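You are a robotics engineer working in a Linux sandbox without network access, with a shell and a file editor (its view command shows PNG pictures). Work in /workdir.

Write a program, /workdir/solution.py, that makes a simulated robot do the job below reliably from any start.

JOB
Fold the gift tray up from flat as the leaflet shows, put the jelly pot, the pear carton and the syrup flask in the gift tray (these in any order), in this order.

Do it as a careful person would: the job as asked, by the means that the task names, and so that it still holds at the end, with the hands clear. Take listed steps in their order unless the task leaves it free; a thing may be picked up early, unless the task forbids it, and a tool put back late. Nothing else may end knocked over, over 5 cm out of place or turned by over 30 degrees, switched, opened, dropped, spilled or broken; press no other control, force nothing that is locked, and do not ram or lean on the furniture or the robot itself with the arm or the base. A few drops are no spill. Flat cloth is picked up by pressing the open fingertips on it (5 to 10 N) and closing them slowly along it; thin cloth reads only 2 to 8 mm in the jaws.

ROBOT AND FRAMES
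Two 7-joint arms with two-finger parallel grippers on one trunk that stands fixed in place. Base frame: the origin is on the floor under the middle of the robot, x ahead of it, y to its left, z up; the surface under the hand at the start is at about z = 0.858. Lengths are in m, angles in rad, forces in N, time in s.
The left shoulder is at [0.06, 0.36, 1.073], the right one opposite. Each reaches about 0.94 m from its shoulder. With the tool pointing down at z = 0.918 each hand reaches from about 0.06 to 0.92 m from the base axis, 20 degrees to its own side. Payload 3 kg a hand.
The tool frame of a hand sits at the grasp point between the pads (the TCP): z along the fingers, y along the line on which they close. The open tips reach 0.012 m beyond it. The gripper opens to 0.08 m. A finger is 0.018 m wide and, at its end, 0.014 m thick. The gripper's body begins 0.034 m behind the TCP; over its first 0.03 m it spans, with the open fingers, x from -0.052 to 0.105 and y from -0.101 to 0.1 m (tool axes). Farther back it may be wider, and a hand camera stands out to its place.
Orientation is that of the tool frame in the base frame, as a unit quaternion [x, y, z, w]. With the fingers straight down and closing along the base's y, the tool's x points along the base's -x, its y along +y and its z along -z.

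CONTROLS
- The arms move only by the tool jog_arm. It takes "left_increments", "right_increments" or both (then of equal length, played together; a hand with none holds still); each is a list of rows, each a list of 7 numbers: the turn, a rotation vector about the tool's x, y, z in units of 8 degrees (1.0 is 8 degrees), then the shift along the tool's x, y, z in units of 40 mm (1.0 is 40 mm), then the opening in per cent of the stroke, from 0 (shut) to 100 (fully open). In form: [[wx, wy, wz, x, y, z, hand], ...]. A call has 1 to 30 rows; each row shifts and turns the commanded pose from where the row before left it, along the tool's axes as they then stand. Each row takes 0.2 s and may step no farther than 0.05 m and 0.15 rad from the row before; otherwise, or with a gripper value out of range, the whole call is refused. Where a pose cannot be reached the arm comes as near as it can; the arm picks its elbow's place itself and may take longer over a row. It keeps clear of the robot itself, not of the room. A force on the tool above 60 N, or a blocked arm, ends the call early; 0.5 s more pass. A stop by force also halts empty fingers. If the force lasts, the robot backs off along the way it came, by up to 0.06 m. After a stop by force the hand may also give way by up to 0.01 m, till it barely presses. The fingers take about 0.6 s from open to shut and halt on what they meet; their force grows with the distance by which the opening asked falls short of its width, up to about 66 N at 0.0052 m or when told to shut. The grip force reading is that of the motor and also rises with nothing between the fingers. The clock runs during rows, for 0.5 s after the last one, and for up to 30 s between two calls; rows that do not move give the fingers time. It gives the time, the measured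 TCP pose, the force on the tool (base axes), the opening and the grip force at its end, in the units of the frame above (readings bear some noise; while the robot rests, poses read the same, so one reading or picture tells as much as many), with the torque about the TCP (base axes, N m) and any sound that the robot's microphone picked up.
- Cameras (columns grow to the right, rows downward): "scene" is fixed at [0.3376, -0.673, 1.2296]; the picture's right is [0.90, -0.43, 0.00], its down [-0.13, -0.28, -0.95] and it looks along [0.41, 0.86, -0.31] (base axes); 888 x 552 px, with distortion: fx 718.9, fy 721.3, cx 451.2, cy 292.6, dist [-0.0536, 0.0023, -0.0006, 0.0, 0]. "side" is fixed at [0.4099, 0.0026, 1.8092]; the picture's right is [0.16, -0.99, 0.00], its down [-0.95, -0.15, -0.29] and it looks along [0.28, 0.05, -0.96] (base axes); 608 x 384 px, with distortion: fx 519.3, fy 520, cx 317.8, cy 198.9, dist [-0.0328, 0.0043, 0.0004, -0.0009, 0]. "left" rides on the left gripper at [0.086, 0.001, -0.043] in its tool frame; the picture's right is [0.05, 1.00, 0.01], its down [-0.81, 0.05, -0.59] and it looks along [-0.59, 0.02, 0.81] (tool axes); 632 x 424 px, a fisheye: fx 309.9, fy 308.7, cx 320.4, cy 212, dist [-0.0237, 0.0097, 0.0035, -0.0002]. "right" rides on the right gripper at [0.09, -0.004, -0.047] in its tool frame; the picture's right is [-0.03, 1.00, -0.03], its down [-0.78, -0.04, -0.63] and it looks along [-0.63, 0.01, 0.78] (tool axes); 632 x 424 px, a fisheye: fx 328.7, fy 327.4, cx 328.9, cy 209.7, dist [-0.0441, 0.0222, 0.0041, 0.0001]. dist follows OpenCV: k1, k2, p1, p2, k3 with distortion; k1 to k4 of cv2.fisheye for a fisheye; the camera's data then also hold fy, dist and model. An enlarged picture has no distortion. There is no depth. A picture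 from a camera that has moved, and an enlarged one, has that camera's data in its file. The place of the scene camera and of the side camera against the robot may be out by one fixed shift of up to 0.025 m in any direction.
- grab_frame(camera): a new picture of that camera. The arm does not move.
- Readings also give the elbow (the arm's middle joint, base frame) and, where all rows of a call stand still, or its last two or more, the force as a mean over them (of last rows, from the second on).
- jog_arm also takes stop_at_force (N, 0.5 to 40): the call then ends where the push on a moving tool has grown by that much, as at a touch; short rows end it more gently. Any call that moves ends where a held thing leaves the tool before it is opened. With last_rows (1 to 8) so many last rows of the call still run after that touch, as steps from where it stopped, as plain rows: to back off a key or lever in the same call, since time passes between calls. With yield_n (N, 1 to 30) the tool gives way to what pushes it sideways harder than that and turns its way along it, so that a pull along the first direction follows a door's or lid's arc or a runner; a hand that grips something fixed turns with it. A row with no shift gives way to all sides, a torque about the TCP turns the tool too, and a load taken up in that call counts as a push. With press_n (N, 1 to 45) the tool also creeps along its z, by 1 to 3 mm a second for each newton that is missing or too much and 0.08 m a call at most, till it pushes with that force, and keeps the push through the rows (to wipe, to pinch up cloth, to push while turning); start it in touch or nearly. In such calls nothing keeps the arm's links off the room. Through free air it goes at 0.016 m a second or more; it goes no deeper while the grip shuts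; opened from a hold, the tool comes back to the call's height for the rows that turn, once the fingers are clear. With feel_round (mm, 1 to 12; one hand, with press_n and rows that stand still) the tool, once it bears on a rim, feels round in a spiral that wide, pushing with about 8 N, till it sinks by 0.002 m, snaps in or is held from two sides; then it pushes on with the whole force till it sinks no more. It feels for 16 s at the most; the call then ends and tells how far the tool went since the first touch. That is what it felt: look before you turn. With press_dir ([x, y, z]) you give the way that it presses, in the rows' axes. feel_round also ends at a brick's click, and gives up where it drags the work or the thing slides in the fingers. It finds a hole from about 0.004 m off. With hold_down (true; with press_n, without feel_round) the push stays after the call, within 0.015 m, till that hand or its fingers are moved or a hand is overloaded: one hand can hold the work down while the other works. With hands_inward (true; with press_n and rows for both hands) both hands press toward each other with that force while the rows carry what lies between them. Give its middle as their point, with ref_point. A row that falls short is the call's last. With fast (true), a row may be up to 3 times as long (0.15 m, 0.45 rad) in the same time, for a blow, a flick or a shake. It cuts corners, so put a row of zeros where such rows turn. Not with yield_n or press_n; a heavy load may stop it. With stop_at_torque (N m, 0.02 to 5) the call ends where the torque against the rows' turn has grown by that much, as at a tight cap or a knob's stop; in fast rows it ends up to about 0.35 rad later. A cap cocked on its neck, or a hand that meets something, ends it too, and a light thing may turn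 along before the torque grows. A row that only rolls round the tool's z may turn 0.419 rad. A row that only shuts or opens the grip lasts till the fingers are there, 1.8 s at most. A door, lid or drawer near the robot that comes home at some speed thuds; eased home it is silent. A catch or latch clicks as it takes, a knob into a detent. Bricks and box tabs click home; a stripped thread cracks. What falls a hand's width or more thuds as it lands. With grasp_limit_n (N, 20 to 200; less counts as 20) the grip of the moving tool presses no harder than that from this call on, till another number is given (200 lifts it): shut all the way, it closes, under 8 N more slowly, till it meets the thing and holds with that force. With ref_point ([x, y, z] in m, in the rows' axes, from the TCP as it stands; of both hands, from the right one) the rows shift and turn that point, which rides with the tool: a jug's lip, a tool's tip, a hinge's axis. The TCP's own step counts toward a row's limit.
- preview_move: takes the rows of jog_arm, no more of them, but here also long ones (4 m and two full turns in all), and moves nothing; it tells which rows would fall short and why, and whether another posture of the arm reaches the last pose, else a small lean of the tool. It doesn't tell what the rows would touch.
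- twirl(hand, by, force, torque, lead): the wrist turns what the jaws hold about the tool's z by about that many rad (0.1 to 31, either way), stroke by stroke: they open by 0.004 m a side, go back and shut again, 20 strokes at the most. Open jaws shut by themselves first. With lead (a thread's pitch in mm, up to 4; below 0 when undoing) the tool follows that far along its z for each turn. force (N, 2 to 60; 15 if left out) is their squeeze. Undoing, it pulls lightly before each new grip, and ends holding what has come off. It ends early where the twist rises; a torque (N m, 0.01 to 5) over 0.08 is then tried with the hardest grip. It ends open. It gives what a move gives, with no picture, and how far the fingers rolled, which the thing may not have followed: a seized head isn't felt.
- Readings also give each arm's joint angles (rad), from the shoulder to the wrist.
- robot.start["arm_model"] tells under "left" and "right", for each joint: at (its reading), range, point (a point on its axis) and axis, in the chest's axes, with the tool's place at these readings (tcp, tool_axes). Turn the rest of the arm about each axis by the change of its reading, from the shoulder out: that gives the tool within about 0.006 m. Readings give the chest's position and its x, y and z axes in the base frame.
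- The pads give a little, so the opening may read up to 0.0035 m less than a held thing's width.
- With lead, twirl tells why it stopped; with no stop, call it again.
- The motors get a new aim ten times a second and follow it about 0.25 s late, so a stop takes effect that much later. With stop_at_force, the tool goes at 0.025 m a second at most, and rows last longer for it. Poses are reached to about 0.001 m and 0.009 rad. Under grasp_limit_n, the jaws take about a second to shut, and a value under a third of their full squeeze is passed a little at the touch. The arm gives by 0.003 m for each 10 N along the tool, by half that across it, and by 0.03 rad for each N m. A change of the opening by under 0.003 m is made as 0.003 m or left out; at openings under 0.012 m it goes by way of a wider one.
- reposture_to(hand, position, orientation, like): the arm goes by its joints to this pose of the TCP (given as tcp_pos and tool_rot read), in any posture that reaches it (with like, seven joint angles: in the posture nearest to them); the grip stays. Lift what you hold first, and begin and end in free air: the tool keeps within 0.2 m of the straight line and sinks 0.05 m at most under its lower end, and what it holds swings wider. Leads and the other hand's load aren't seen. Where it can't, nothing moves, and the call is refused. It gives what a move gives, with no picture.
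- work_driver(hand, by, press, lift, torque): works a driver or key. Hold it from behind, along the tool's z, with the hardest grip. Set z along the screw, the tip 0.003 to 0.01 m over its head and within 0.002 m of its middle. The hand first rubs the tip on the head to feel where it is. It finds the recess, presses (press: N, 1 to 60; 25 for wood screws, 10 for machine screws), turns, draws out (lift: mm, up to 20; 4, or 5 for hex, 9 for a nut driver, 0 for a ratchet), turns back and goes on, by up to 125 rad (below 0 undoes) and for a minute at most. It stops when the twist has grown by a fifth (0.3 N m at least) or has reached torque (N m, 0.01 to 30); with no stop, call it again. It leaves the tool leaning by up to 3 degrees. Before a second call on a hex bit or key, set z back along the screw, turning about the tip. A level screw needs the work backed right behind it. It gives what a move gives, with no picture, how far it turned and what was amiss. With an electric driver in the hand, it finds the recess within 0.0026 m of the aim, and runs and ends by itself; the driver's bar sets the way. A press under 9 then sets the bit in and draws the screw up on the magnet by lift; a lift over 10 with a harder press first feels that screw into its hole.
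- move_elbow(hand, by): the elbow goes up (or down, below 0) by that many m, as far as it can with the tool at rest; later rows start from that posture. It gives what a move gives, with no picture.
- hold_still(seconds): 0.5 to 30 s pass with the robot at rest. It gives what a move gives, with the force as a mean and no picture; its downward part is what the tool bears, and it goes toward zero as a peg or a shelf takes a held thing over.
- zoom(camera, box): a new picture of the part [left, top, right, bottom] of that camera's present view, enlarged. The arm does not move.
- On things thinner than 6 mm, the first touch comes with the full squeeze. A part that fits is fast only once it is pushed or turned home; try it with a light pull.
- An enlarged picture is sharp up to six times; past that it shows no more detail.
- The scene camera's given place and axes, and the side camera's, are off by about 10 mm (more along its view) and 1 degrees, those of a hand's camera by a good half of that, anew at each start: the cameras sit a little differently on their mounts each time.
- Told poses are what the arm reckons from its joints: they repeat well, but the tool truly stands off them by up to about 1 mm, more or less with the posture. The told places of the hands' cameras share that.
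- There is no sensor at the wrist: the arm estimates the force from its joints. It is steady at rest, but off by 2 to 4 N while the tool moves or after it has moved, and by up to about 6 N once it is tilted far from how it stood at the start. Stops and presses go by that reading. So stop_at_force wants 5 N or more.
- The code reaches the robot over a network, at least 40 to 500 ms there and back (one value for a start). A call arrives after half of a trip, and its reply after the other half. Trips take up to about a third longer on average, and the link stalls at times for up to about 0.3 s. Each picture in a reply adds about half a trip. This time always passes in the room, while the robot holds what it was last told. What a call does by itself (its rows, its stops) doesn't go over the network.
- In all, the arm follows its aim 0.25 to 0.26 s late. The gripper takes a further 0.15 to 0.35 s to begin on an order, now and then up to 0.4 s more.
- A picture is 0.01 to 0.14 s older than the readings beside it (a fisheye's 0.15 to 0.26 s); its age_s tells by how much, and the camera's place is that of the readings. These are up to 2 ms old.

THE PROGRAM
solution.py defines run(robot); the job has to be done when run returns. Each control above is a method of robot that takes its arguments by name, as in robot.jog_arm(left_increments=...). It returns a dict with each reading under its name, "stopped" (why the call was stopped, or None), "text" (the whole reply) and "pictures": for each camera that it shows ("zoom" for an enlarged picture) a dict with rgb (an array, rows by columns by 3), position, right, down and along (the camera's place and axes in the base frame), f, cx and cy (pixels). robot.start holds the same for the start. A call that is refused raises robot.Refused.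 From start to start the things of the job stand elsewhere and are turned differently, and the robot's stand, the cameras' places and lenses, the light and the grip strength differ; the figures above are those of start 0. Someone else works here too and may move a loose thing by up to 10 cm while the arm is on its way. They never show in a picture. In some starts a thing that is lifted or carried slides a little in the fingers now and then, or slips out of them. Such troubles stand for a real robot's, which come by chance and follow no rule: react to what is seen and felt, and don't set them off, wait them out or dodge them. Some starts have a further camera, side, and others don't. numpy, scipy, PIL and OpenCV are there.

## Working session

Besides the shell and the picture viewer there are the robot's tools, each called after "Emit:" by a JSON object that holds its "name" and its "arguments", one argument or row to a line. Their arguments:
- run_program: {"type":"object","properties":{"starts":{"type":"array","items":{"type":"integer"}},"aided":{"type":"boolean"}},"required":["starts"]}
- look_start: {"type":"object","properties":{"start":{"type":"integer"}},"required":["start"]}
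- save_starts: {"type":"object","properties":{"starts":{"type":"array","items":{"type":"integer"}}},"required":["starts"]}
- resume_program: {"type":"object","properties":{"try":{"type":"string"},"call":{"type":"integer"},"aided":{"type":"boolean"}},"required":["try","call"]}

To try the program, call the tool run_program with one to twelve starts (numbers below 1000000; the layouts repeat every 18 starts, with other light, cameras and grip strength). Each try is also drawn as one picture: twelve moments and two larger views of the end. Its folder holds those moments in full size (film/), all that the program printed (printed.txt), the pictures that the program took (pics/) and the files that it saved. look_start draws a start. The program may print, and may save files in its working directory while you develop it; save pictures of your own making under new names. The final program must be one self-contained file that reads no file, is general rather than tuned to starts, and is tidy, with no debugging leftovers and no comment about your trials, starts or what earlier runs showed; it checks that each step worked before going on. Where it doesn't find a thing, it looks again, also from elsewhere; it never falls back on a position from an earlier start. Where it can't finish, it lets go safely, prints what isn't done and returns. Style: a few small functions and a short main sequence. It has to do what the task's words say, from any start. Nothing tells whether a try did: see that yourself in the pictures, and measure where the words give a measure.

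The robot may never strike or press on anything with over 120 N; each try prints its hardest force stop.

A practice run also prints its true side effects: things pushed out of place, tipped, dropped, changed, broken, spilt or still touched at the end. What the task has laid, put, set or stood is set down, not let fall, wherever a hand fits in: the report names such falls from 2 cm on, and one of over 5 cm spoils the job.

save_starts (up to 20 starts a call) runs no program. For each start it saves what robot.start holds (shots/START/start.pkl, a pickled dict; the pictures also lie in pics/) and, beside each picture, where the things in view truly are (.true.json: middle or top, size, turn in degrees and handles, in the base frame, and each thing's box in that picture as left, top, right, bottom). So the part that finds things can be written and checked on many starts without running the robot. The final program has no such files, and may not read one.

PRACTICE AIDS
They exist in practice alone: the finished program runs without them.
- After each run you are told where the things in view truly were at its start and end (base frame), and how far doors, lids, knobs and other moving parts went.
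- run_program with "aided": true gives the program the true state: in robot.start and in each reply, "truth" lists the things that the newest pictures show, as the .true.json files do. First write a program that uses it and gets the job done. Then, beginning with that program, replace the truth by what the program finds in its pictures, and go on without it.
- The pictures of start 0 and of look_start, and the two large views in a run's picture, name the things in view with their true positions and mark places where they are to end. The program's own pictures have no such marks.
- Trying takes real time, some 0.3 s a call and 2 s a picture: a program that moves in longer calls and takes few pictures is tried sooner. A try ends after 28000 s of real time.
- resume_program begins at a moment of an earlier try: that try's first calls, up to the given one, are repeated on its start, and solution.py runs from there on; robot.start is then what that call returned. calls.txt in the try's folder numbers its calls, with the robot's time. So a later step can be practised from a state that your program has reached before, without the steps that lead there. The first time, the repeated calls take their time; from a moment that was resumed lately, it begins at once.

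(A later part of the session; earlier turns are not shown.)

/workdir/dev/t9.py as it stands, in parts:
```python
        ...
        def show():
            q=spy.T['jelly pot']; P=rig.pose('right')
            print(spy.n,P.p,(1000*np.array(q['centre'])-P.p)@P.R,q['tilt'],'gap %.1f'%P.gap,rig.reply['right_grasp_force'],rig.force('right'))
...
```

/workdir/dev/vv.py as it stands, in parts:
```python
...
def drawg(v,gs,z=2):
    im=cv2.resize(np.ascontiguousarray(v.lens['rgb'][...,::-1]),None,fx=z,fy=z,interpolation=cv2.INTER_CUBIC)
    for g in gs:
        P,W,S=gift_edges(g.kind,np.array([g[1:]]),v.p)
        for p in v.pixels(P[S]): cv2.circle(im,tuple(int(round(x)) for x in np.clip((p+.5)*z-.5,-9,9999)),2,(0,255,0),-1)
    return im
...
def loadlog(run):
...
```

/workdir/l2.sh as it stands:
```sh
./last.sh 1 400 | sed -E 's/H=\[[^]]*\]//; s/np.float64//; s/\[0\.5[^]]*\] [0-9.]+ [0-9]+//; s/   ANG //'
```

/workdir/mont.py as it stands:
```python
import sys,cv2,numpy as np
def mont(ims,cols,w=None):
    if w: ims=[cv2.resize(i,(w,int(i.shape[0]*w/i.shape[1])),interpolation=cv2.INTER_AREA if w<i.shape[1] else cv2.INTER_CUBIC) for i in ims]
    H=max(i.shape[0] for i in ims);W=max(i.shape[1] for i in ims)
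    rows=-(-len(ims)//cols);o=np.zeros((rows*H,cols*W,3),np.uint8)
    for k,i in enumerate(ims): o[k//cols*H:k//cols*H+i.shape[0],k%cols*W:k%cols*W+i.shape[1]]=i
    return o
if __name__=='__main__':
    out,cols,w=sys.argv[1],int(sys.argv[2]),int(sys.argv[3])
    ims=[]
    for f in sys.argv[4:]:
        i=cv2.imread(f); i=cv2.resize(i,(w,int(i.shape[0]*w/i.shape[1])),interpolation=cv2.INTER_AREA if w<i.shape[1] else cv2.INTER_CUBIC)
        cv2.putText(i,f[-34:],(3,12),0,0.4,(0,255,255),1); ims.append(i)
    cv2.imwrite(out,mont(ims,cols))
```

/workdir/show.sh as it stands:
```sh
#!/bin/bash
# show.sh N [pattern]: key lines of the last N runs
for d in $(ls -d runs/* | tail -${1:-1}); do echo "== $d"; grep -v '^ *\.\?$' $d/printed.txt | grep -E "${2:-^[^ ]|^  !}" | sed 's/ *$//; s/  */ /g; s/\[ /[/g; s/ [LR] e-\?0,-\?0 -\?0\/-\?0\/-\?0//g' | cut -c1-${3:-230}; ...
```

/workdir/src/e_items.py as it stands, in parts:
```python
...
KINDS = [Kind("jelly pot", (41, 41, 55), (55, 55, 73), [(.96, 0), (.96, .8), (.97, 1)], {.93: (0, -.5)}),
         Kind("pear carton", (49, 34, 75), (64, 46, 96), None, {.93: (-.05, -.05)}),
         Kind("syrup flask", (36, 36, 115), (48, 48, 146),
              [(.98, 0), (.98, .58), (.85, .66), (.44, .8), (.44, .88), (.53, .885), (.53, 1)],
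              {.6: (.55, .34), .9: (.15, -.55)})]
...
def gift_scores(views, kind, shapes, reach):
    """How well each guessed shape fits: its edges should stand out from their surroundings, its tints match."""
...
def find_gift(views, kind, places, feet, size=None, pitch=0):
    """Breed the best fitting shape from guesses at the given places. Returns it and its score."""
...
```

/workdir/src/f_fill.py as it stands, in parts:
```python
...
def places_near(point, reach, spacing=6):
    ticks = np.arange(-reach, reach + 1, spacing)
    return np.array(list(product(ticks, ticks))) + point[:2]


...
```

Emit:
{"name": "run_program", "arguments": {
  "starts": [2,5,7,13],
  "aided": true
}}

```text
start 2: the program ran to its end; ended at 494 s after 221 calls; force stops 0; side effects: gt pears was dropped, not set down; pear carton was let fall 9 cm into its place; picture: runs/133_start2/film.png
truly, at the start (base frame, m): gift tray middle [0.557, 0.203, 0.857], turned 92.0 degrees; jelly pot middle [0.495, -0.166, 0.898], turned 3.0 degrees; gift tray inside top [0.553, 0.203, 0.858], turned 92.0 degrees; pear carton middle [0.581, -0.178, 0.91], turned -6.0 degrees; syrup flask middle [0.669, -0.157, 0.932], turned 120.0 degrees; hazelnut cup middle [0.581, -0.334, 0.893], turned -138.0 degrees; gift tray right board middle [0.575, -0.169, 0.861], turned -91.0 degrees; muesli bowl middle [0.787, -0.409, 0.883], turned 51.0 degrees; oat cup middle [0.555, -0.445, 0.893], turned -84.0 degrees; gift tray right back ear middle [0.464, 0.339, 0.857], turned to 0.0 degrees (shut 90.0, open 0.0); gift tray back wall middle [0.467, 0.2, 0.857], turned to 0.0 degrees (shut 90.0, open 0.0); gift tray leaflet middle [0.876, -0.017, 0.988], turned -98.0 degrees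; gift tray right outer wall middle [0.553, 0.34, 0.857], turned to 0.0 degrees (shut 90.0, open 0.0); gift tray left inner wall middle [0.563, 0.011, 0.857], turned to 0.0 degrees (shut 90.0, open 0.0); gift tray right wall top middle [0.552, 0.368, 0.857], turned to 0.0 degrees (shut 90.0, open 0.0); gift tray right inner wall middle [0.551, 0.395, 0.857], turned to 0.0 degrees (shut 90.0, open 0.0)
truly, at the end (base frame, m): gift tray middle [0.499, 0.19, 0.857], turned 89.0 degrees; jelly pot middle [0.495, -0.166, 0.898], turned 3.0 degrees; gift tray inside top [0.495, 0.19, 0.858], turned 89.0 degrees; pear carton middle [0.547, -0.016, 0.9], turned -7.0 degrees; syrup flask middle [0.669, -0.157, 0.932], turned 120.0 degrees; gift tray right board middle [0.575, -0.169, 0.861], turned -91.0 degrees; gift tray right outer wall middle [0.503, 0.327, 0.857], turned to 0.0 degrees (shut 90.0, open 0.0); gift tray front wall middle [0.59, 0.188, 0.857], turned to 0.0 degrees (shut 90.0, open 0.0); gift tray right wall top middle [0.503, 0.355, 0.857], turned to 0.0 degrees (shut 90.0, open 0.0); gift tray back wall middle [0.409, 0.192, 0.857], turned to 0.0 degrees (shut 90.0, open 0.0); gift tray right front ear middle [0.592, 0.327, 0.857], turned to 0.0 degrees (shut 90.0, open 0.0); gift tray right back ear middle [0.413, 0.331, 0.857], turned to 0.0 degrees (shut 90.0, open 0.0); gift tray right inner wall middle [0.504, 0.382, 0.857], turned to 0.0 degrees (shut 90.0, open 0.0); hazelnut cup middle [0.581, -0.334, 0.893], turned -138.0 degrees; gift tray left inner wall middle [0.495, -0.002, 0.857], turned to 0.0 degrees (shut 90.0, open 0.0); gift tray left wall top middle [0.495, 0.025, 0.857], turned to -0.0 degrees (shut 90.0, open 0.0)
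truly, parts that move: gift tray right back ear turns from 90 (shut) to 0 (open) degrees: 0 at the start, 0 to 0 on the way, 0 at the end; gift tray back wall turns from 90 (shut) to 0 (open) degrees: 0 at the start, 0 to 0 on the way, 0 at the end; gift tray right outer wall turns from 90 (shut) to 0 (open) degrees: 0 at the start, 0 to 0 on the way, 0 at the end; gift tray left inner wall turns from 90 (shut) to 0 (open) degrees: 0 at the start, 0 to 0 on the way, 0 at the end; gift tray right wall top turns from 90 (shut) to 0 (open) degrees: 0 at the start, 0 to 0 on the way, 0 at the end; gift tray right inner wall turns from 90 (shut) to 0 (open) degrees: 0 at the start, 0 to 0 on the way, 0 at the end; gift tray left back ear turns from 90 (shut) to 0 (open) degrees: 0 at the start, 0 to 0.5 on the way, 0.5 at the end; gift tray left wall top turns from 90 (shut) to 0 (open) degrees: 0 at the start, 0 to 0 on the way, -0 at the end
                                                                                                                                                                                                                                                                                                                                                                                                                                                                                                                                                                                                                                                                                                                                                                                                                                                                                                                                                                                                                                                                                                                                                                                                                                                                                                                                                                                                                                                                                                      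                                                                                                                                                                                                                                                                                                                                                                                                                                                                                                                                                                                                                                                                                                                                                                                                                                                                                                                                                                                                                                                                                            .

start 5: the program ran to its end; ended at 1026 s after 449 calls; force stops 0; side effects: none; picture: runs/133_start5/film.png
truly, at the start (base frame, m): gift tray middle [0.67, 0.102, 0.871], turned 94.0 degrees; jelly pot middle [0.564, -0.212, 0.914], turned 150.0 degrees; gift tray inside top [0.666, 0.101, 0.873], turned 94.0 degrees; pear carton middle [0.657, -0.214, 0.923], turned -132.0 degrees; syrup flask middle [0.739, -0.205, 0.951], turned -110.0 degrees; hazelnut cup middle [0.639, -0.376, 0.907], turned -100.0 degrees; gift tray right back ear middle [0.572, 0.235, 0.871], turned to 0.0 degrees (shut 90.0, open 0.0); gift tray back wall middle [0.579, 0.096, 0.871], turned to 0.0 degrees (shut 90.0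, open 0.0); gift tray right outer wall middle [0.661, 0.239, 0.871], turned to 0.0 degrees (shut 90.0, open 0.0); gift tray right wall top middle [0.66, 0.266, 0.871], turned to 0.0 degrees (shut 90.0, open 0.0); gift tray right board middle [0.649, -0.21, 0.875], turned -94.0 degrees; gift tray right inner wall middle [0.658, 0.293, 0.871], turned to 0.0 degrees (shut 90.0, open 0.0); gift tray right front ear middle [0.75, 0.246, 0.871], turned to 0.0 degrees (shut 90.0, open 0.0); gift tray front wall middle [0.76, 0.107, 0.871], turned to 0.0 degrees (shut 90.0, open 0.0); gift tray left back ear middle [0.589, -0.043, 0.871], turned to 0.0 degrees (shut 90.0, open 0.0); juice glass middle [0.684, 0.436, 0.912], turned 86.0 degrees
truly, at the end (base frame, m): gift tray middle [0.515, 0.179, 0.871], turned 87.0 degrees; jelly pot middle [0.54, 0.239, 0.906], turned 34.0 degrees; gift tray inside top [0.511, 0.179, 0.873], turned 87.0 degrees; pear carton middle [0.534, 0.114, 0.915], turned 178.0 degrees; syrup flask middle [0.495, 0.182, 0.943], turned -94.0 degrees; gift tray right board middle [0.649, -0.21, 0.875], turned -94.0 degrees; gift tray right outer wall middle [0.521, 0.316, 0.871], turned to 0.1 degrees (shut 90.0, open 0.0); gift tray right wall top middle [0.523, 0.344, 0.871], turned to 0.0 degrees (shut 90.0, open 0.0); gift tray front wall middle [0.606, 0.175, 0.871], turned to 0.0 degrees (shut 90.0, open 0.0); gift tray back wall middle [0.424, 0.183, 0.871], turned to 0.1 degrees (shut 90.0, open 0.0); gift tray right front ear middle [0.611, 0.314, 0.871], turned to 0.0 degrees (shut 90.0, open 0.0); gift tray right back ear middle [0.432, 0.322, 0.871], turned to 0.1 degrees (shut 90.0, open 0.0); gift tray right inner wall middle [0.524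, 0.37, 0.871], turned to 0.0 degrees (shut 90.0, open 0.0); hazelnut cup middle [0.639, -0.376, 0.907], turned -100.0 degrees; gift tray left outer wall middle [0.509, 0.042, 0.871], turned to 0.2 degrees (shut 90.0, open 0.0); gift tray left inner wall middle [0.506, -0.013, 0.872], turned to 0.0 degrees (shut 90.0, open 0.0)
truly, parts that move: gift tray right back ear turns from 90 (shut) to 0 (open) degrees: 0 at the start, 0 to 0.1 on the way, 0.1 at the end; gift tray back wall turns from 90 (shut) to 0 (open) degrees: 0 at the start, 0 to 0.1 on the way, 0.1 at the end; gift tray right outer wall turns from 90 (shut) to 0 (open) degrees: 0 at the start, 0 to 0.1 on the way, 0.1 at the end; gift tray right wall top turns from 90 (shut) to 0 (open) degrees: 0 at the start, 0 to 0 on the way, 0 at the end; gift tray right inner wall turns from 90 (shut) to 0 (open) degrees: 0 at the start, 0 to 0 on the way, 0 at the end; gift tray right front ear turns from 90 (shut) to 0 (open) degrees: 0 at the start, 0 to 0 on the way, 0 at the end; gift tray front wall turns from 90 (shut) to 0 (open) degrees: 0 at the start, 0 to 0 on the way, 0 at the end; gift tray left back ear turns from 90 (shut) to 0 (open) degrees: 0 at the start, 0 to 0.1 on the way, 0.1 at the end
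                                                                                                                                                                                                                                                                                                                                                                                                                                                                                                                                                                                                                                                                                                                                                                                                                                                                                                                                                                                                                                                                                                                                                                                                                                                                                                                                                                                                                                                                                                                                                                                                                                                                                                                                                                                                                                                                                                                                                                                                                                                                                                                                                                                                                                                                                                                                                                                                                                                                                                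                                                                                                  .

start 7: the program ran to its end; ended at 850 s after 382 calls; force stops 0; side effects: gt syrup was dropped, not set down; syrup flask was let fall 15 cm into its place; picture: runs/133_start7/film.png
truly, at the start (base frame, m): gift tray middle [0.604, 0.211, 0.867], turned 82.0 degrees; jelly pot middle [0.517, -0.115, 0.908], turned -81.0 degrees; gift tray inside top [0.6, 0.212, 0.869], turned 82.0 degrees; pear carton middle [0.618, -0.134, 0.919], turned 126.0 degrees; syrup flask middle [0.692, -0.144, 0.941], turned 20.0 degrees; gift tray right board middle [0.612, -0.121, 0.871], turned -98.0 degrees; hazelnut cup middle [0.541, -0.269, 0.903], turned -106.0 degrees; gift tray left inner wall middle [0.578, 0.021, 0.867], turned to 0.0 degrees (shut 90.0, open 0.0); gift tray left wall top middle [0.582, 0.048, 0.867], turned to 0.0 degrees (shut 90.0, open 0.0); gift tray left outer wall middle [0.585, 0.075, 0.867], turned to 0.0 degrees (shut 90.0, open 0.0); gift tray left back ear middle [0.497, 0.085, 0.867], turned to 0.0 degrees (shut 90.0, open 0.0); gift tray left front ear middle [0.674, 0.061, 0.867], turned to 0.0 degrees (shut 90.0, open 0.0); gift tray back wall middle [0.514, 0.223, 0.867], turned to 0.0 degrees (shut 90.0, open 0.0); gift tray right back ear middle [0.534, 0.361, 0.867], turned to 0.0 degrees (shut 90.0, open 0.0); gift tray right outer wall middle [0.623, 0.347, 0.867], turned to 0.0 degrees (shut 90.0, open 0.0); gift tray right wall top middle [0.626, 0.374, 0.867], turned to 0.0 degrees (shut 90.0, open 0.0)
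truly, at the end (base frame, m): gift tray middle [0.496, 0.193, 0.867], turned 89.0 degrees; jelly pot middle [0.516, -0.116, 0.908], turned -82.0 degrees; gift tray inside top [0.492, 0.193, 0.869], turned 89.0 degrees; pear carton middle [0.493, 0.163, 0.889], turned 34.0 degrees; syrup flask middle [0.678, -0.023, 0.93], turned 21.0 degrees; gift tray right board middle [0.612, -0.121, 0.871], turned -98.0 degrees; gift tray left inner wall middle [0.493, 0.001, 0.867], turned to 0.0 degrees (shut 90.0, open 0.0); gift tray back wall middle [0.405, 0.194, 0.867], turned to 0.0 degrees (shut 90.0, open 0.0); gift tray right outer wall middle [0.498, 0.33, 0.867], turned to 0.0 degrees (shut 90.0, open 0.0); gift tray left wall top middle [0.493, 0.028, 0.867], turned to -0.0 degrees (shut 90.0, open 0.0); gift tray left front ear middle [0.583, 0.052, 0.867], turned to 0.1 degrees (shut 90.0, open 0.0); gift tray right back ear middle [0.409, 0.333, 0.867], turned to 0.0 degrees (shut 90.0, open 0.0); gift tray right wall top middle [0.499, 0.358, 0.867], turned to 0.0 degrees (shut 90.0, open 0.0); gift tray front wall middle [0.587, 0.191, 0.867], turned to 0.0 degrees (shut 90.0, open 0.0); gift tray left outer wall middle [0.494, 0.055, 0.867], turned to 0.0 degrees (shut 90.0, open 0.0); gift tray right front ear middle [0.588, 0.33, 0.867], turned to 0.0 degrees (shut 90.0, open 0.0)
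truly, parts that move: gift tray left inner wall turns from 90 (shut) to 0 (open) degrees: 0 at the start, 0 to 0 on the way, 0 at the end; gift tray left wall top turns from 90 (shut) to 0 (open) degrees: 0 at the start, 0 to 0 on the way, -0 at the end; gift tray left outer wall turns from 90 (shut) to 0 (open) degrees: 0 at the start, 0 to 0 on the way, 0 at the end; gift tray left back ear turns from 90 (shut) to 0 (open) degrees: 0 at the start, 0 to 0 on the way, 0 at the end; gift tray left front ear turns from 90 (shut) to 0 (open) degrees: 0 at the start, 0 to 0.1 on the way, 0.1 at the end; gift tray back wall turns from 90 (shut) to 0 (open) degrees: 0 at the start, 0 to 0 on the way, 0 at the end; gift tray right back ear turns from 90 (shut) to 0 (open) degrees: 0 at the start, 0 to 0 on the way, 0 at the end; gift tray right outer wall turns from 90 (shut) to 0 (open) degrees: 0 at the start, 0 to 0 on the way, 0 at the end
                                                                                                                                                                                                                                                                                                                                                                                                                                                                                                                                                                                                                                                                                                                                                                                                                                                                                                                                                                                                                                                                                                                                                                                                                                                                                                                                                                                                                                                                                                       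                                                                                                                                                                                                                                                                                                                                                                                                                                                                                                                                                                                                                                                                                                                                                                                                                                                                                                                                                                                                                                                                                           .

start 13: the program ran to its end; ended at 1171 s after 541 calls; force stops 0; side effects: none; picture: runs/133_start13/film.png
truly, at the start (base frame, m): gift tray middle [0.593, 0.121, 0.871], turned -51.0 degrees; jelly pot middle [0.574, -0.211, 0.911], turned -133.0 degrees; gift tray inside top [0.596, 0.124, 0.873], turned -51.0 degrees; pear carton middle [0.671, -0.219, 0.924], turned -27.0 degrees; syrup flask middle [0.774, -0.24, 0.95], turned 139.0 degrees; gift tray left back ear middle [0.575, 0.286, 0.871], turned to 0.0 degrees (shut 90.0, open 0.0); gift tray right board middle [0.677, -0.225, 0.875], turned -101.0 degrees; gift tray left outer wall middle [0.507, 0.228, 0.871], turned to 0.0 degrees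 (shut 90.0, open 0.0); gift tray left wall top middle [0.49, 0.249, 0.871], turned to 0.0 degrees (shut 90.0, open 0.0); gift tray left inner wall middle [0.473, 0.27, 0.871], turned to 0.0 degrees (shut 90.0, open 0.0); hazelnut cup middle [0.694, -0.389, 0.907], turned -94.0 degrees; gift tray back wall middle [0.664, 0.178, 0.871], turned to 0.0 degrees (shut 90.0, open 0.0); juice glass middle [0.582, 0.474, 0.912], turned 93.0 degrees; gift tray left front ear middle [0.436, 0.173, 0.871], turned to 0.0 degrees (shut 90.0, open 0.0); gift tray right front ear middle [0.611, -0.043, 0.871], turned to 0.0 degrees (shut 90.0, open 0.0); gift tray front wall middle [0.523, 0.064, 0.871], turned to 0.0 degrees (shut 90.0, open 0.0)
truly, at the end (base frame, m): gift tray middle [0.504, 0.172, 0.871], turned -89.0 degrees; jelly pot middle [0.574, -0.211, 0.911], turned -133.0 degrees; gift tray inside top [0.508, 0.172, 0.873], turned -89.0 degrees; pear carton middle [0.442, -0.266, 0.889], turned 15.0 degrees; syrup flask middle [0.774, -0.24, 0.95], turned 139.0 degrees; gift tray front wall middle [0.413, 0.17, 0.871], turned to -0.0 degrees (shut 90.0, open 0.0); gift tray left outer wall middle [0.501, 0.31, 0.871], turned to 0.0 degrees (shut 90.0, open 0.0); gift tray left front ear middle [0.411, 0.309, 0.871], turned to 0.0 degrees (shut 90.0, open 0.0); gift tray left wall top middle [0.5, 0.337, 0.871], turned to -0.0 degrees (shut 90.0, open 0.0); gift tray back wall middle [0.594, 0.174, 0.871], turned to 0.3 degrees (shut 90.0, open 0.0); gift tray right board middle [0.677, -0.225, 0.875], turned -101.0 degrees; gift tray right inner wall middle [0.508, -0.02, 0.871], turned to 0.2 degrees (shut 90.0, open 0.0); gift tray left back ear middle [0.59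, 0.313, 0.871], turned to 0.0 degrees (shut 90.0, open 0.0); gift tray left inner wall middle [0.5, 0.364, 0.871], turned to 0.0 degrees (shut 90.0, open 0.0); gift tray right back ear middle [0.596, 0.035, 0.871], turned to -0.0 degrees (shut 90.0, open 0.0); gift tray right wall top middle [0.507, 0.007, 0.871], turned to -0.0 degrees (shut 90.0, open 0.0)
truly, parts that move: gift tray left back ear turns from 90 (shut) to 0 (open) degrees: 0 at the start, 0 to 0 on the way, 0 at the end; gift tray left outer wall turns from 90 (shut) to 0 (open) degrees: 0 at the start, 0 to 0 on the way, 0 at the end; gift tray left wall top turns from 90 (shut) to 0 (open) degrees: 0 at the start, 0 to 0 on the way, -0 at the end; gift tray left inner wall turns from 90 (shut) to 0 (open) degrees: 0 at the start, 0 to 0 on the way, 0 at the end; gift tray back wall turns from 90 (shut) to 0 (open) degrees: 0 at the start, 0 to 0.3 on the way, 0.3 at the end; gift tray left front ear turns from 90 (shut) to 0 (open) degrees: 0 at the start, 0 to 0 on the way, 0 at the end; gift tray right front ear turns from 90 (shut) to 0 (open) degrees: 0 at the start, 0 to 0 on the way, 0 at the end; gift tray front wall turns from 90 (shut) to 0 (open) degrees: 0 at the start, 0 to 0 on the way, -0 at the end
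                                                                                                                                                                                                                                                                                                                                                                                                                                                                                                                                                                                                                                                                                                                                                                                                                                                                                                                                                                                                                                                                                                                                                                                                                                                                                                                                                                                                                                                                                                                                                                                                                                                                                                                                                                                                                                                                                                                                                                                                                                                                                                                                                                                                                                                                                                                                                                                                                                                                                                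                                                                                                  .
```

```bash
cd /workdir; cat > fl.sh <<'E'
#!/bin/bash
./show.sh $1 '^[^ ]|^  !|rror' 190 | grep -vE ' (survey|find|slid|calib|recheck|set) ' | awk '!($2=="gift" && $5==3)' | sed "s/'name': //; s/'centre': //; s/'size': \[[^]]*\], //; s/, 'foot_top_z.*//; s/jelly //g; s/pear //g; s/syrup //g; s/gift //"
E
chmod +x fl.sh; ./fl.sh 4
```

```text
== runs/133_start13
36 move carton [670.1 -218.9 882.6 332.8 0. ] [-27.2 0. 24. 26. ] -> [524.4 229.6 873. 451.1 0. ] [91.1 0. 24. 12. ]
39 carton 1 0.30 [-1 0 2 0 -1] y0
55 took carton [-27.2 0. 24. 26. ] gap 38.4/39.2 3.8
 ! 58 heard: thud
58 DROPPED carton {'carton', [0.651, -0.017, 0.889], 'yaw': 39.0, 'tilt': 90
Moving a broke off: dropped
79 carton 6 0.18 [-73 -212 2 46 -1] y70 P0 yaw289 tilt90
79 carton 6 0.21 [-73 -219 12 57 -1] y65 P90 yaw284 tilt90
79 carton 6 0.27 [-1 -1 1 45 -16] y90 P90 yaw309 tilt90
79 move carton [650.2 -17.8 870.6 668.9 90. ] [-51.1 0. 53.7 20. ] -> [441.7 -263.4 870. -75. 90. ] [-75. 0. 53.7 20. ]
82 carton 1 0.26 [-1 1 1 45 -16] y90 P90 yaw309 tilt90
96 took carton [-51.1 0. 53.7 20. ] gap 53.8/54.3 4.3
104 carton 1 0.18 [15 -54 0 44 -16] y89 P90 yaw104 tilt90
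Moving a broke off: it is no longer where it was
125 carton 6 0.16 [340 15 13 57 -1] y-67 P0 yaw128 tilt90
125 carton 6 0.20 [136 30 13 57 -1] y89 P90 yaw284 tilt90
125 carton 6 0.19 [112 35 7 51 -16] y12 P90 yaw207 tilt90
125 move carton [578. -236.4 883. 284.3 90. ] [-75.7 0. 53.7 20. ] -> [441.8 -143.5 870. 50. 90. ] [50. 0. 53.7 20. ]
128 carton 1 0.18 [138 27 13 57 -1] y-60 P90 yaw315 tilt90
Moving a broke off: it is not between the fingers
171 carton 6 0.19 [230 -60 12 57 -1] y2 P0 yaw197 tilt90
171 carton 6 0.21 [135 29 12 56 -1] y87 P90 yaw282 tilt90
171 carton 6 0.20 [112 35 7 51 -16] y12 P90 yaw207 tilt90
171 move carton [576.8 -237. 881.9 282.2 90. ] [-77.8 0. 53.7 20. ] -> [441.5 -143.5 870. 50. 90. ] [50. 0. 53.7 20. ]
174 carton 1 0.17 [138 28 12 56 -1] y-63 P90 yaw312 tilt90
Moving a broke off: it is not between the fingers
217 carton 6 0.17 [225 -64 13 57 -1] y-60 P0 yaw315 tilt90
217 carton 6 0.20 [139 31 13 57 -1] y-83 P90 yaw292 tilt90
217 carton 6 0.20 [112 35 6 51 -16] y12 P90 yaw207 tilt90
217 move carton [581.1 -234.6 883. 292.3 90. ] [-67.7 0. 53.7 20. ] -> [441.3 -143.5 870. 50. 90. ] [50. 0. 53.7 20. ]
220 carton 1 0.17 [138 35 13 57 -1] y-68 P90 yaw307 tilt90
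Moving a broke off: it is not between the fingers
263 carton 6 0.16 [249 -104 2 46 -1] y-17 P0 yaw358 tilt90
263 carton 6 0.21 [134 30 13 57 -1] y87 P90 yaw282 tilt90
263 carton 6 0.20 [111 35 7 51 -16] y12 P90 yaw207 tilt90
263 move carton [576.3 -235.8 883. 281.8 90. ] [-78.2 0. 53.7 20. ] -> [441.3 -143.4 870. 50. 90. ] [50. 0. 53.7 20. ]
266 carton 1 0.18 [138 33 13 57 -1] y-58 P90 yaw317 tilt90
Moving a broke off: it is not between the fingers
309 carton 6 0.17 [257 -119 3 47 -1] y22 P0 yaw37 tilt90
309 carton 6 0.21 [136 30 13 57 -1] y-90 P90 yaw285 tilt90
309 carton 6 0.20 [111 34 3 48 -16] y11 P90 yaw206 tilt90
309 move carton [578.3 -236.2 883. 285.4 90. ] [-74.6 0. 53.7 20. ] -> [441.4 -143.4 870. 50. 90. ] [50. 0. 53.7 20. ]
312 carton 1 0.17 [139 28 13 57 -1] y-61 P90 yaw314 tilt90
Moving a broke off: it is not between the fingers
355 carton 6 0.17 [135 38 8 52 -1] y-86 P0 yaw289 tilt90
355 carton 6 0.21 [136 30 13 57 -1] y89 P90 yaw284 tilt90
355 carton 6 0.21 [112 35 6 50 -16] y12 P90 yaw207 tilt90
355 move carton [577.9 -236.3 883. 284.2 90. ] [-75.8 0. 53.7 20. ] -> [441.5 -143.4 870. 50. 90. ] [50. 0. 53.7 20. ]
358 carton 1 0.17 [138 28 13 57 -1] y-58 P90 yaw317 tilt90
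Moving a broke off: it is not between the fingers
401 carton 6 0.17 [254 -114 7 52 -1] y21 P0 yaw36 tilt90
401 carton 6 0.20 [138 31 13 57 -1] y-85 P90 yaw290 tilt90
401 carton 6 0.19 [111 35 7 52 -16] y11 P90 yaw206 tilt90
401 move carton [579.9 -235.2 883. 290.2 90. ] [-69.8 0. 53.7 20. ] -> [441.5 -143.3 870. 50. 90. ] [50. 0. 53.7 20. ]
404 carton 1 0.18 [143 37 13 57 -1] y-64 P90 yaw311 tilt90
Moving a broke off: it is not between the fingers
447 carton 6 0.17 [254 -117 0 44 -1] y40 P0 yaw55 tilt90
447 carton 6 0.21 [136 30 13 57 -1] y89 P90 yaw284 tilt90
447 carton 6 0.20 [112 35 5 49 -16] y12 P90 yaw207 tilt90
447 move carton [577.5 -236. 883. 283.7 90. ] [-76.3 0. 53.7 20. ] -> [441.5 -143.4 870. 50. 90. ] [50. 0. 53.7 20. ]
450 carton 1 0.17 [138 27 13 57 -1] y-60 P90 yaw315 tilt90
Moving a broke off: it is not between the fingers
493 carton 6 0.17 [254 -115 6 50 -1] y22 P0 yaw217 tilt90
493 carton 6 0.21 [145 26 12 56 -1] y-72 P90 yaw303 tilt90
493 carton 6 0.20 [111 35 6 50 -16] y11 P90 yaw206 tilt90
493 move carton [586.7 -239.9 882.2 302.6 90. ] [-57.4 0. 53.7 20. ] -> [441.3 -143.4 870. 50. 90. ] [50. 0. 53.7 20. ]
496 carton 1 0.18 [142 40 12 56 -1] y-62 P90 yaw313 tilt90
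Moving a broke off: it is no longer where it was
517 carton 6 0.17 [255 -115 7 51 -1] y22 P0 yaw37 tilt90
517 carton 6 0.21 [136 30 13 57 -1] y89 P90 yaw284 tilt90
517 carton 6 0.20 [112 34 5 50 -16] y12 P90 yaw207 tilt90
517 move carton [577.7 -235.7 883. 284.2 90. ] [-75.8 0. 53.7 20. ] -> [441.3 -143.5 870. 50. 90. ] [50. 0. 53.7 20. ]
520 carton 1 0.17 [145 36 13 57 -1] y-63 P90 yaw312 tilt90
Moving a broke off: it is no longer where it was
541 carton 6 0.18 [135 38 8 52 -1] y-83 P0 yaw292 tilt90
541 carton 6 0.20 [134 29 13 57 -1] y87 P90 yaw282 tilt90
541 carton 6 0.20 [112 35 7 51 -16] y12 P90 yaw207 tilt90
FAILED not seen standing in it: pot, carton, flask
{'pot', [0.574, -0.211, 0.911], 'yaw': -133.0, 'tilt': 0
{'carton', [0.442, -0.266, 0.889], 'yaw': 15.0, 'tilt': 90
{'flask', [0.774, -0.24, 0.95], 'yaw': 139.0, 'tilt': 0
== runs/133_start2
36 move carton [580.8 -178.3 866.4 893.9 0. ] [-6.1 0. 24. 26. ] -> [522. 246.5 858.2 988.8 0. ] [88.8 0. 24. 12. ]
39 carton 1 0.29 [-1 0 -1 1 0] y0
53 took carton [-6.1 0. 24. 26. ] gap 37.2/36.0 3.6
 ! 56 heard: thud
56 DROPPED carton {'carton', [0.547, -0.016, 0.9], 'yaw': -7.0, 'tilt': 0
Moving a broke off: dropped
67 move carton [545.7 -16. 857.2 712.7 0. ] [-7.3 0. 24. 26. ] -> [522.3 246.5 858.2 808.8 0. ] [88.8 0. 24. 12. ]
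70 carton 1 0.17 [-27 47 -1 1 0] y-74
Moving a broke off: it is no longer where it was
81 move carton [546. -15.5 857. 892.9 0. ] [-7.1 0. 24. 26. ] -> [522.5 246.4 858.2 988.8 0. ] [88.8 0. 24. 12. ]
84 carton 1 0.16 [-52 38 -1 1 0] y8
Moving a broke off: it is no longer where it was
95 move carton [546.7 -14.8 855.7 713. 0. ] [-7. 0. 24. 26.] -> [522.2 246.6 858.2 808.8 0. ] [88.8 0. 24. 12. ]
98 carton 1 0.15 [-51 38 -2 0 0] y6
Moving a broke off: it is no longer where it was
109 move carton [547. -14.7 855.7 1433.1 0. ] [-6.9 0. 24. 26. ] -> [522.4 246.7 858.2 1528.8 0. ] [88.8 0. 24. 12. ]
112 carton 1 0.16 [-27 47 -2 -1 0] y-75
Moving a broke off: it is no longer where it was
123 move carton [545.7 -15.9 857.5 1253.2 0. ] [-6.8 0. 24. 26. ] -> [522.4 246.8 858.2 1348.8 0. ] [88.8 0. 24. 12. ]
126 carton 1 0.15 [-52 38 -1 1 0] y8
Moving a broke off: it is no longer where it was
137 move carton [545.8 -16.2 857.7 713. 0. ] [-7. 0. 24. 26.] -> [522.2 246.4 858.2 808.8 0. ] [88.8 0. 24. 12. ]
140 carton 1 0.17 [-54 39 0 2 0] y5
Moving a broke off: it is no longer where it was
151 move carton [546.8 -14.2 855.2 533.5 0. ] [-6.5 0. 24. 26. ] -> [522.2 246.4 858.2 628.8 0. ] [88.8 0. 24. 12. ]
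154 carton 1 0.16 [-54 39 -3 -1 0] y5
Moving a broke off: it is no longer where it was
165 move carton [546.1 -15.7 857. 892. 0. ] [-8. 0. 24. 26.] -> [522.3 246.7 858.2 988.9 0. ] [88.9 0. 24. 12. ]
168 carton 1 0.15 [-35 46 -1 1 0] y-77
Moving a broke off: it is no longer where it was
179 move carton [546.2 -15.4 856.9 352.5 0. ] [-7.5 0. 24. 26. ] -> [522.5 246.7 858.2 448.8 0. ] [88.8 0. 24. 12. ]
182 carton 1 0.16 [-26 46 -1 1 0] y-75
Moving a broke off: it is no longer where it was
193 move carton [545.9 -16. 857.2 892.4 0. ] [-7.6 0. 24. 26. ] -> [522.4 246.4 858.2 988.6 0. ] [88.6 0. 24. 12. ]
196 carton 1 0.17 [-26 47 -1 1 0] y-75
Moving a broke off: it is no longer where it was
207 move carton [546.8 -14.6 855.6 893.8 0. ] [-6.2 0. 24. 26. ] -> [522.6 246.4 858.2 988.8 0. ] [88.8 0. 24. 12. ]
210 carton 1 0.16 [-25 47 -2 -1 0] y-74
Moving a broke off: it is no longer where it was
FAILED not seen standing in it: pot, carton, flask
{'pot', [0.495, -0.166, 0.898], 'yaw': 3.0, 'tilt': 0
{'carton', [0.547, -0.016, 0.9], 'yaw': -7.0, 'tilt': 0
{'flask', [0.669, -0.157, 0.932], 'yaw': 120.0, 'tilt': 0
== runs/133_start5
36 move flask [738.7 -204.5 879. 883.2 0. ] [15 12 24 26] -> [539. 242. 873. 911. 0.] [42.8 12. 24. 12. ]
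39 flask 1 0.31 [-2 -1 -2 3 -1]
42 took flask [15 12 24 26] gap 22.1/21.0 38.0
45 DROPPED flask {'flask', [0.665, 0.013, 0.94], 'yaw': -107.0, 'tilt': 0
Moving a broke off: dropped
56 move carton [656.6 -214.3 883. 407.7 0. ] [47.7 0. 24. 26. ] -> [538.6 236. 873. 447.8 0. ] [87.8 0. 24. 12. ]
59 carton 1 0.32 [0 -1 2 2 -1] y-0
73 took carton [47.7 0. 24. 26. ] gap 41.1/40.4 3.7
 ! 76 heard: thud
76 DROPPED carton {'carton', [0.502, -0.093, 0.89], 'yaw': -112.0, 'tilt': 90
Moving a broke off: dropped
96 carton 6 0.19 [128 -252 5 49 -1] y33 P0 yaw101 tilt90
96 carton 6 0.21 [68 -142 12 56 -1] y41 P90 yaw289 tilt90
96 carton 6 0.28 [-1 1 3 47 -18] y-90 P90 yaw338 tilt90
96 move carton [500.9 -92.2 873.5 698.2 90. ] [-21.8 0. 54.2 20. ] -> [425.5 -161.5 870. 50. 90. ] [50. 0. 54.2 20. ]
99 carton 1 0.18 [15 1 3 47 -18] y-24 P90 yaw44 tilt90
Moving a broke off: it is no longer where it was
120 carton 6 0.19 [139 -266 1 45 -1] y-14 P0 yaw234 tilt90
120 carton 6 0.21 [69 -142 12 55 -1] y41 P90 yaw289 tilt90
120 carton 6 0.30 [-1 1 2 46 -18] y90 P90 yaw158 tilt90
120 move carton [500.8 -91.9 872.3 517.7 90. ] [-22.3 0. 54.2 20. ] -> [425.2 -251.7 870. 100. 90. ] [-80. 0. 54.2 20. ]
123 carton 1 0.27 [0 0 2 46 -18] y90 P90 yaw158 tilt90
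135 took carton [-22.3 0. 54.2 20. ] gap 57.7/57.4 3.6
 ! 142 right hand out of reach, approached as far as the arm can: row 10 (row 10: joint 2, 7 at its end (1 is at the shoulder); short by 0.002 m and 0.122 rad)
Moving a broke off: a pose is out of reach
 ! 145 right hand out of reach, approached as far as the arm can: row 9 (row 9: joint 2, 7 at its end (1 is at the shoulder); short by 0.001 m and 0.07 rad)
 ! 148 right hand out of reach, approached as far as the arm can: row 1 (row 1: joint 2, 7 at its end (1 is at the shoulder); short by 0.003 m and 0.14 rad)
163 carton 6 0.19 [211 -100 4 48 -1] y20 P0 yaw30 tilt90
163 carton 6 0.21 [145 18 13 56 -1] y-82 P90 yaw288 tilt90
163 carton 6 0.24 [1 0 4 47 -18] y-89 P90 yaw281 tilt90
163 flask 6 0.26 [-1 2 0 5 -1]
163 flask 6 0.14 [-91 31 0 5 -1] P90 yaw347 tilt0
163 move carton [425.8 -253.3 873.9 280.6 90. ] [-79.4 0. 54.2 20. ] -> [425.4 -161.8 870. 75. 90. ] [75. 0. 54.2 20. ]
166 carton 1 0.30 [0 0 4 47 -18] y-89 P90 yaw281 tilt90
182 took carton [-79.4 0. 54.2 20. ] gap 57.7/57.4 3.8
190 carton 1 0.21 [0 2 0 43 -18] y-89 P90 yaw256 tilt90
Moving a broke off: the hand met something
213 carton 6 0.19 [214 -201 0 43 -1] y79 P0 yaw64 tilt90
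213 carton 6 0.20 [144 -74 13 56 -1] y-55 P90 yaw290 tilt90
213 carton 6 0.29 [-1 -2 2 45 -18] y-89 P90 yaw256 tilt90
213 move carton [425.3 -162.1 872.1 256. 90. ] [76. 0. 54.2 20. ] -> [425.3 -251.7 870. 100. 90. ] [-80. 0. 54.2 20. ]
216 carton 1 0.28 [0 -1 2 45 -18] y-89 P90 yaw256 tilt90
230 took carton [76. 0. 54.2 20. ] gap 57.7/57.4 3.9
238 carton 1 0.24 [-1 1 0 43 -18] y-90 P90 yaw280 tilt90
Moving a broke off: the hand met something
261 carton 6 0.19 [212 -99 0 43 -1] y3 P0 yaw193 tilt90
261 carton 6 0.21 [142 17 13 56 -1] y-84 P90 yaw286 tilt90
261 carton 6 0.24 [0 -1 2 46 -18] y-90 P90 yaw100 tilt90
261 move carton [425.7 -251.7 872.5 460. 90. ] [100. 0. 54.2 20. ] -> [425.3 -161.7 870. 50. 90. ] [50. 0. 54.2 20. ]
264 carton 1 0.20 [0 -1 2 46 -18] y-90 P90 yaw100 tilt90
278 took carton [100. 0. 54.2 20. ] gap 57.7/57.4 3.9
286 carton 1 0.21 [0 0 0 43 -18] y-90 P90 yaw50 tilt90
302 took carton [50 -48 20 20] gap 57.7/57.4 3.7
303 tipped 0 [0.873, 0.958] [0.6 1.3 -1.9]
316 move pot [564.2 -213.9 882.6 733. 0. ] [30 0 24 26] -> [538.8 235.7 873. 745.7 0. ] [42.8 0. 24. 12. ]
319 pot 1 0.29 [-2 -2 2 2 -1]
322 took pot [30 0 24 26] gap 49.7/47.7 38.4
 ! 325 heard: thud
325 DROPPED pot {'pot', [0.522, -0.027, 0.898], 'yaw': -132.0, 'tilt': 89
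Moving a broke off: dropped
346 pot 6 0.17 [-6 12 16 13 -1] P0 yaw322 tilt89
346 pot 6 0.28 [0 1 12 9 -1] P90 yaw141 tilt89
346 move pot [521.5 -26.4 874.5 500.9 90. ] [140.9 0. 45.9 20. ] -> [455. 108.5 870. 0. 90. ] [0. 0. 45.9 20. ]
349 pot 1 0.21 [0 0 12 9 -1] P90 yaw322 tilt89
352 took pot [140.9 0. 45.9 20. ] gap 49.9/47.6 37.6
360 pot 1 0.20 [2 -2 8 5 -1] P90 yaw3 tilt90
363 took pot [0 -48 20 20] gap 49.4/47.8 38.2
364 tipped 0 [0.873, 0.94] [-1. 1.9 0.6]
377 move pot [455.3 110. 876. 837.1 0. ] [45 0 24 26] -> [538.5 236.2 873. 834.7 0. ] [42.6 0. 24. 12. ]
380 pot 1 0.29 [-3 -1 3 4 -1]
383 took pot [45 0 24 26] gap 49.4/47.7 37.6
398 move carton [426.1 -157.7 872.5 680.7 0. ] [-39.3 0. 24. 26. ] -> [533.3 114.1 873. 717.6 0. ] [-2.4 0. 24. 12. ]
401 carton 1 0.30 [0 0 2 3 -1] y0
413 took carton [-39.3 0. 24. 26. ] gap 41.1/40.4 3.8
428 move flask [661.5 10.1 870. 270.8 0. ] [30 0 24 26] -> [492.3 180. 873. 283.5 0. ] [42.7 0. 24. 12. ]
431 flask 1 0.29 [-3 -2 0 5 -1]
434 took flask [30 0 24 26] gap 22.6/21.0 37.6
FILLED
{'pot', [0.54, 0.239, 0.906], 'yaw': 34.0, 'tilt': 0
{'carton', [0.534, 0.114, 0.915], 'yaw': 178.0, 'tilt': 0
{'flask', [0.495, 0.182, 0.943], 'yaw': -94.0, 'tilt': 0
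== runs/133_start7
62 move flask [691.1 -144.5 878.1 1170.9 0. ] [15 0 24 26] -> [497.2 250.2 868.8 1200. 0. ] [44. 0. 24. 12.]
65 flask 1 0.27 [0 -1 1 2 -2]
68 took flask [15 0 24 26] gap 24.2/22.5 42.0
 ! 71 heard: thud
71 DROPPED flask {'flask', [0.678, -0.022, 0.93], 'yaw': 20.0, 'tilt': 0
Moving a broke off: dropped
82 move carton [618.6 -134.7 874.6 1026.4 0. ] [36.4 0. 24. 26. ] -> [519.3 250. 868.8 1079. 0. ] [89. 0. 24. 12.]
85 carton 1 0.27 [1 0 -2 1 -1] y0
97 took carton [36.4 0. 24. 26. ] gap 57.0/56.6 4.9
 ! 100 heard: thud
100 DROPPED carton {'carton', [0.572, -0.071, 0.898], 'yaw': -179.0, 'tilt': 90
Moving a broke off: dropped
121 carton 6 0.19 [-2 22 1 47 -1] y-3 P0 yaw358 tilt90
121 carton 6 0.22 [-54 -68 2 48 -1] y-78 P90 yaw283 tilt90
121 carton 6 0.31 [0 -1 2 48 -17] y-89 P90 yaw272 tilt90
121 move carton [572.1 -72.2 878.8 272. 90. ] [92. 0. 55.6 20. ] -> [494.3 159.5 865.8 125. 90. ] [-55. 0. 55.6 20. ]
124 carton 1 0.22 [0 1 2 48 -17] y90 P90 yaw271 tilt90
138 took carton [92. 0. 55.6 20. ] gap 57.3/56.6 3.6
 ! 145 right hand out of reach, approached as far as the arm can: row 9 (row 9: the arm is stretched; short by 0.001 m and 0.07 rad)
Moving a broke off: a pose is out of reach
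166 carton 6 0.18 [40 -404 -3 43 -1] y63 P0 yaw277 tilt90
166 carton 6 0.22 [25 -303 7 53 -1] y65 P90 yaw279 tilt90
166 carton 6 0.34 [0 -1 3 49 -17] y89 P90 yaw123 tilt90
166 move carton [492.7 162.5 872. 482.9 90. ] [122.9 0. 55.6 20. ] -> [494.3 159.4 865.8 125. 90. ] [125. 0. 55.6 20. ]
169 carton 1 0.19 [-4 -21 3 49 -17] y-2 P90 yaw212 tilt90
Moving a broke off: it is no longer where it was
190 carton 6 0.18 [50 -401 -1 45 -1] y-18 P0 yaw196 tilt90
190 carton 6 0.23 [24 -302 10 56 -1] y65 P90 yaw279 tilt90
190 carton 6 0.33 [0 -1 2 48 -17] y89 P90 yaw123 tilt90
190 move carton [492.9 162.4 871.3 483.3 90. ] [123.3 0. 55.6 20. ] -> [494.3 159.5 865.8 125. 90. ] [125. 0. 55.6 20. ]
193 carton 1 0.19 [-40 56 2 48 -17] y90 P90 yaw124 tilt90
Moving a broke off: it is no longer where it was
214 carton 6 0.17 [1 -1 -3 43 -1] y3 P0 yaw217 tilt90
214 carton 6 0.22 [25 -302 7 53 -1] y70 P90 yaw284 tilt90
214 carton 6 0.34 [0 0 3 49 -17] y89 P90 yaw123 tilt90
214 move carton [492.6 162.6 872.3 482.9 90. ] [122.9 0. 55.6 20. ] -> [494.4 159.5 865.8 125. 90. ] [125. 0. 55.6 20. ]
217 carton 1 0.19 [-4 -21 3 49 -17] y-1 P90 yaw213 tilt90
Moving a broke off: it is no longer where it was
238 carton 6 0.19 [49 -405 -3 43 -1] y-77 P0 yaw137 tilt90
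238 carton 6 0.22 [27 -302 6 52 -1] y70 P90 yaw284 tilt90
238 carton 6 0.34 [-1 -1 3 49 -17] y89 P90 yaw123 tilt90
238 move carton [492.5 162.4 871.9 483.1 90. ] [123.1 0. 55.6 20. ] -> [494.3 159.6 865.8 125. 90. ] [125. 0. 55.6 20. ]
241 carton 1 0.19 [-3 -21 3 49 -17] y-0 P90 yaw214 tilt90
Moving a broke off: it is no longer where it was
262 carton 6 0.19 [46 -407 -2 44 -1] y-70 P0 yaw324 tilt90
262 carton 6 0.22 [25 -302 7 53 -1] y66 P90 yaw280 tilt90
262 carton 6 0.34 [0 -1 3 49 -17] y89 P90 yaw123 tilt90
262 move carton [492.7 162.4 871.8 123. 90. ] [123. 0. 55.6 20. ] -> [494.3 159.5 865.8 125. 90. ] [125. 0. 55.6 20. ]
265 carton 1 0.18 [-28 48 3 49 -17] y83 P90 yaw117 tilt90
Moving a broke off: it is no longer where it was
286 carton 6 0.18 [51 -399 0 46 -1] y-42 P0 yaw352 tilt90
286 carton 6 0.22 [26 -302 7 53 -1] y70 P90 yaw284 tilt90
286 carton 6 0.33 [0 0 3 49 -17] y89 P90 yaw123 tilt90
286 move carton [492.6 162.8 871.6 483. 90. ] [123. 0. 55.6 20. ] -> [494.4 159.5 865.8 125. 90. ] [125. 0. 55.6 20. ]
289 carton 1 0.18 [-53 -44 3 49 -17] y77 P90 yaw111 tilt90
Moving a broke off: it is no longer where it was
310 carton 6 0.17 [46 -405 -1 45 -1] y-70 P0 yaw144 tilt90
310 carton 6 0.22 [24 -302 8 54 -1] y65 P90 yaw279 tilt90
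310 carton 6 0.34 [0 0 3 49 -17] y89 P90 yaw123 tilt90
310 move carton [492.7 162.6 872. 483.1 90. ] [123.1 0. 55.6 20. ] -> [494.3 159.5 865.8 125. 90. ] [125. 0. 55.6 20. ]
313 carton 1 0.18 [20 -3 3 49 -17] y1 P90 yaw35 tilt90
Moving a broke off: it is no longer where it was
334 carton 6 0.18 [51 -398 -1 46 -1] y-44 P0 yaw350 tilt90
334 carton 6 0.22 [25 -302 7 53 -1] y65 P90 yaw279 tilt90
334 carton 6 0.34 [0 -1 2 48 -17] y89 P90 yaw123 tilt90
334 move carton [492.8 162.3 871.2 843.3 90. ] [123.3 0. 55.6 20. ] -> [494.2 159.5 865.8 125. 90. ] [125. 0. 55.6 20. ]
337 carton 1 0.19 [20 -5 2 48 -17] y0 P90 yaw34 tilt90
Moving a broke off: it is no longer where it was
358 carton 6 0.19 [48 -402 -1 45 -1] y-28 P0 yaw6 tilt90
358 carton 6 0.22 [25 -302 7 53 -1] y66 P90 yaw280 tilt90
358 carton 6 0.34 [0 0 3 49 -17] y89 P90 yaw123 tilt90
358 move carton [492.8 162.7 872. 483.4 90. ] [123.4 0. 55.6 20. ] -> [494.4 159.5 865.8 125. 90. ] [125. 0. 55.6 20. ]
361 carton 1 0.19 [20 -4 3 49 -17] y1 P90 yaw35 tilt90
Moving a broke off: it is no longer where it was
382 carton 6 0.18 [3 -5 0 46 -1] y3 P0 yaw217 tilt90
382 carton 6 0.22 [25 -303 9 55 -1] y70 P90 yaw284 tilt90
382 carton 6 0.34 [0 0 2 49 -17] y90 P90 yaw124 tilt90
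FAILED not seen standing in it: pot, carton, flask
{'pot', [0.516, -0.116, 0.908], 'yaw': -82.0, 'tilt': 0
{'carton', [0.493, 0.163, 0.889], 'yaw': 34.0, 'tilt': 90
{'flask', [0.678, -0.023, 0.93], 'yaw': 21.0, 'tilt': 0
```

```bash
cd /workdir && grep -B1 "hand met" runs/133_start5/printed.txt | cut -c1-120; sed -n '191,194p;239,241p;287,289p' runs/133_start5/calls.txt; python3 - <<'E'
import pickle,glob,numpy as np
s=pickle.load(open(sorted(glob.glob('shots/*/start.pkl'))[0],'rb')); m=s['arm_model']['right']; print(np.degrees(m['range']).round().tolist(),np.degrees(m['at']).round())
E
cat > dev/g4.py <<'E'
import sys; sys.path[:0]=['/workdir/dev']
from vv import *
ims=[]
for run,n,yaw in (('133_start2',70,-7),('133_start7',169,124),('133_start5',99,158),('133_start13',104,105)):
    e=[e for e in loadlog(run) if e['tag']=='gift' and e['n']==n][0]; name,mid,feet,size,pitch=e['extra']; q=e['T'][name]; k=KINDS[1]
    rng=np.random.default_rng(0); sh=np.array([*1000*np.array(q['centre'][:2]),feet[0],yaw,pitch,*size])+rng.normal(size=(300,8))*[1.5,1.5,0,1.5,0,0,0,0]
    g,s=find_gift(e['views'],k,places_near(mid,60,4),feet,size,pitch)
    print(run,n,'true',[round(gift_scores(e['views'],k,sh,r).max(),2) for r in (5,3,2,1)],'found',[round(gift_scores(e['views'],k,np.array([g[1:]]),r).max(),2) for r in (5,3,2,1)])
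    ims.append(drawg(e['views'][0],[g],1))
cv2.imwrite('v/fallen.png',cv2.resize(np.vstack([np.hstack(ims[:2]),np.hstack(ims[2:])]),None,fx=.8,fy=.8))
E
python3 dev/g4.py | sed 's/np.float64//g'
```

```text
   . 192 stopped in row 6 (right hand): the force on the tool changed by as much as was asked; the commanded pose now li
Moving a gift broke off: the hand met something
--
   . 240 stopped in row 6 (right hand): the force on the tool changed by as much as was asked; the commanded pose now li
Moving a gift broke off: the hand met something
191 437.4 s jog_arm
192 439.4 s jog_arm
193 441.0 s jog_arm
194 443.5 s jog_arm
239 545.9 s jog_arm
240 547.9 s jog_arm
241 549.9 s jog_arm
287 654.9 s jog_arm
288 657.6 s jog_arm
289 659.0 s jog_arm
[[-164.0, 164.0], [-99.0, 99.0], [-164.0, 164.0], [6.0, 174.0], [-164.0, 164.0], [-33.0, 179.0], [-209.0, 119.0]] [  7. -17.  10. 128.   3.  69.  16.]
133_start2 70 true [(0.17), (0.17), (0.17), (0.15)] found [(0.19), (0.16), (0.16), (0.17)]
133_start7 169 true [(0.29), (0.25), (0.2), (0.17)] found [(0.15), (0.16), (0.19), (0.19)]
133_start5 99 true [(0.23), (0.25), (0.26), (0.25)] found [(0.23), (0.22), (0.19), (0.18)]
133_start13 104 true [(0.18), (0.19), (0.19), (0.17)] found [(0.18), (0.17), (0.19), (0.18)]
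```

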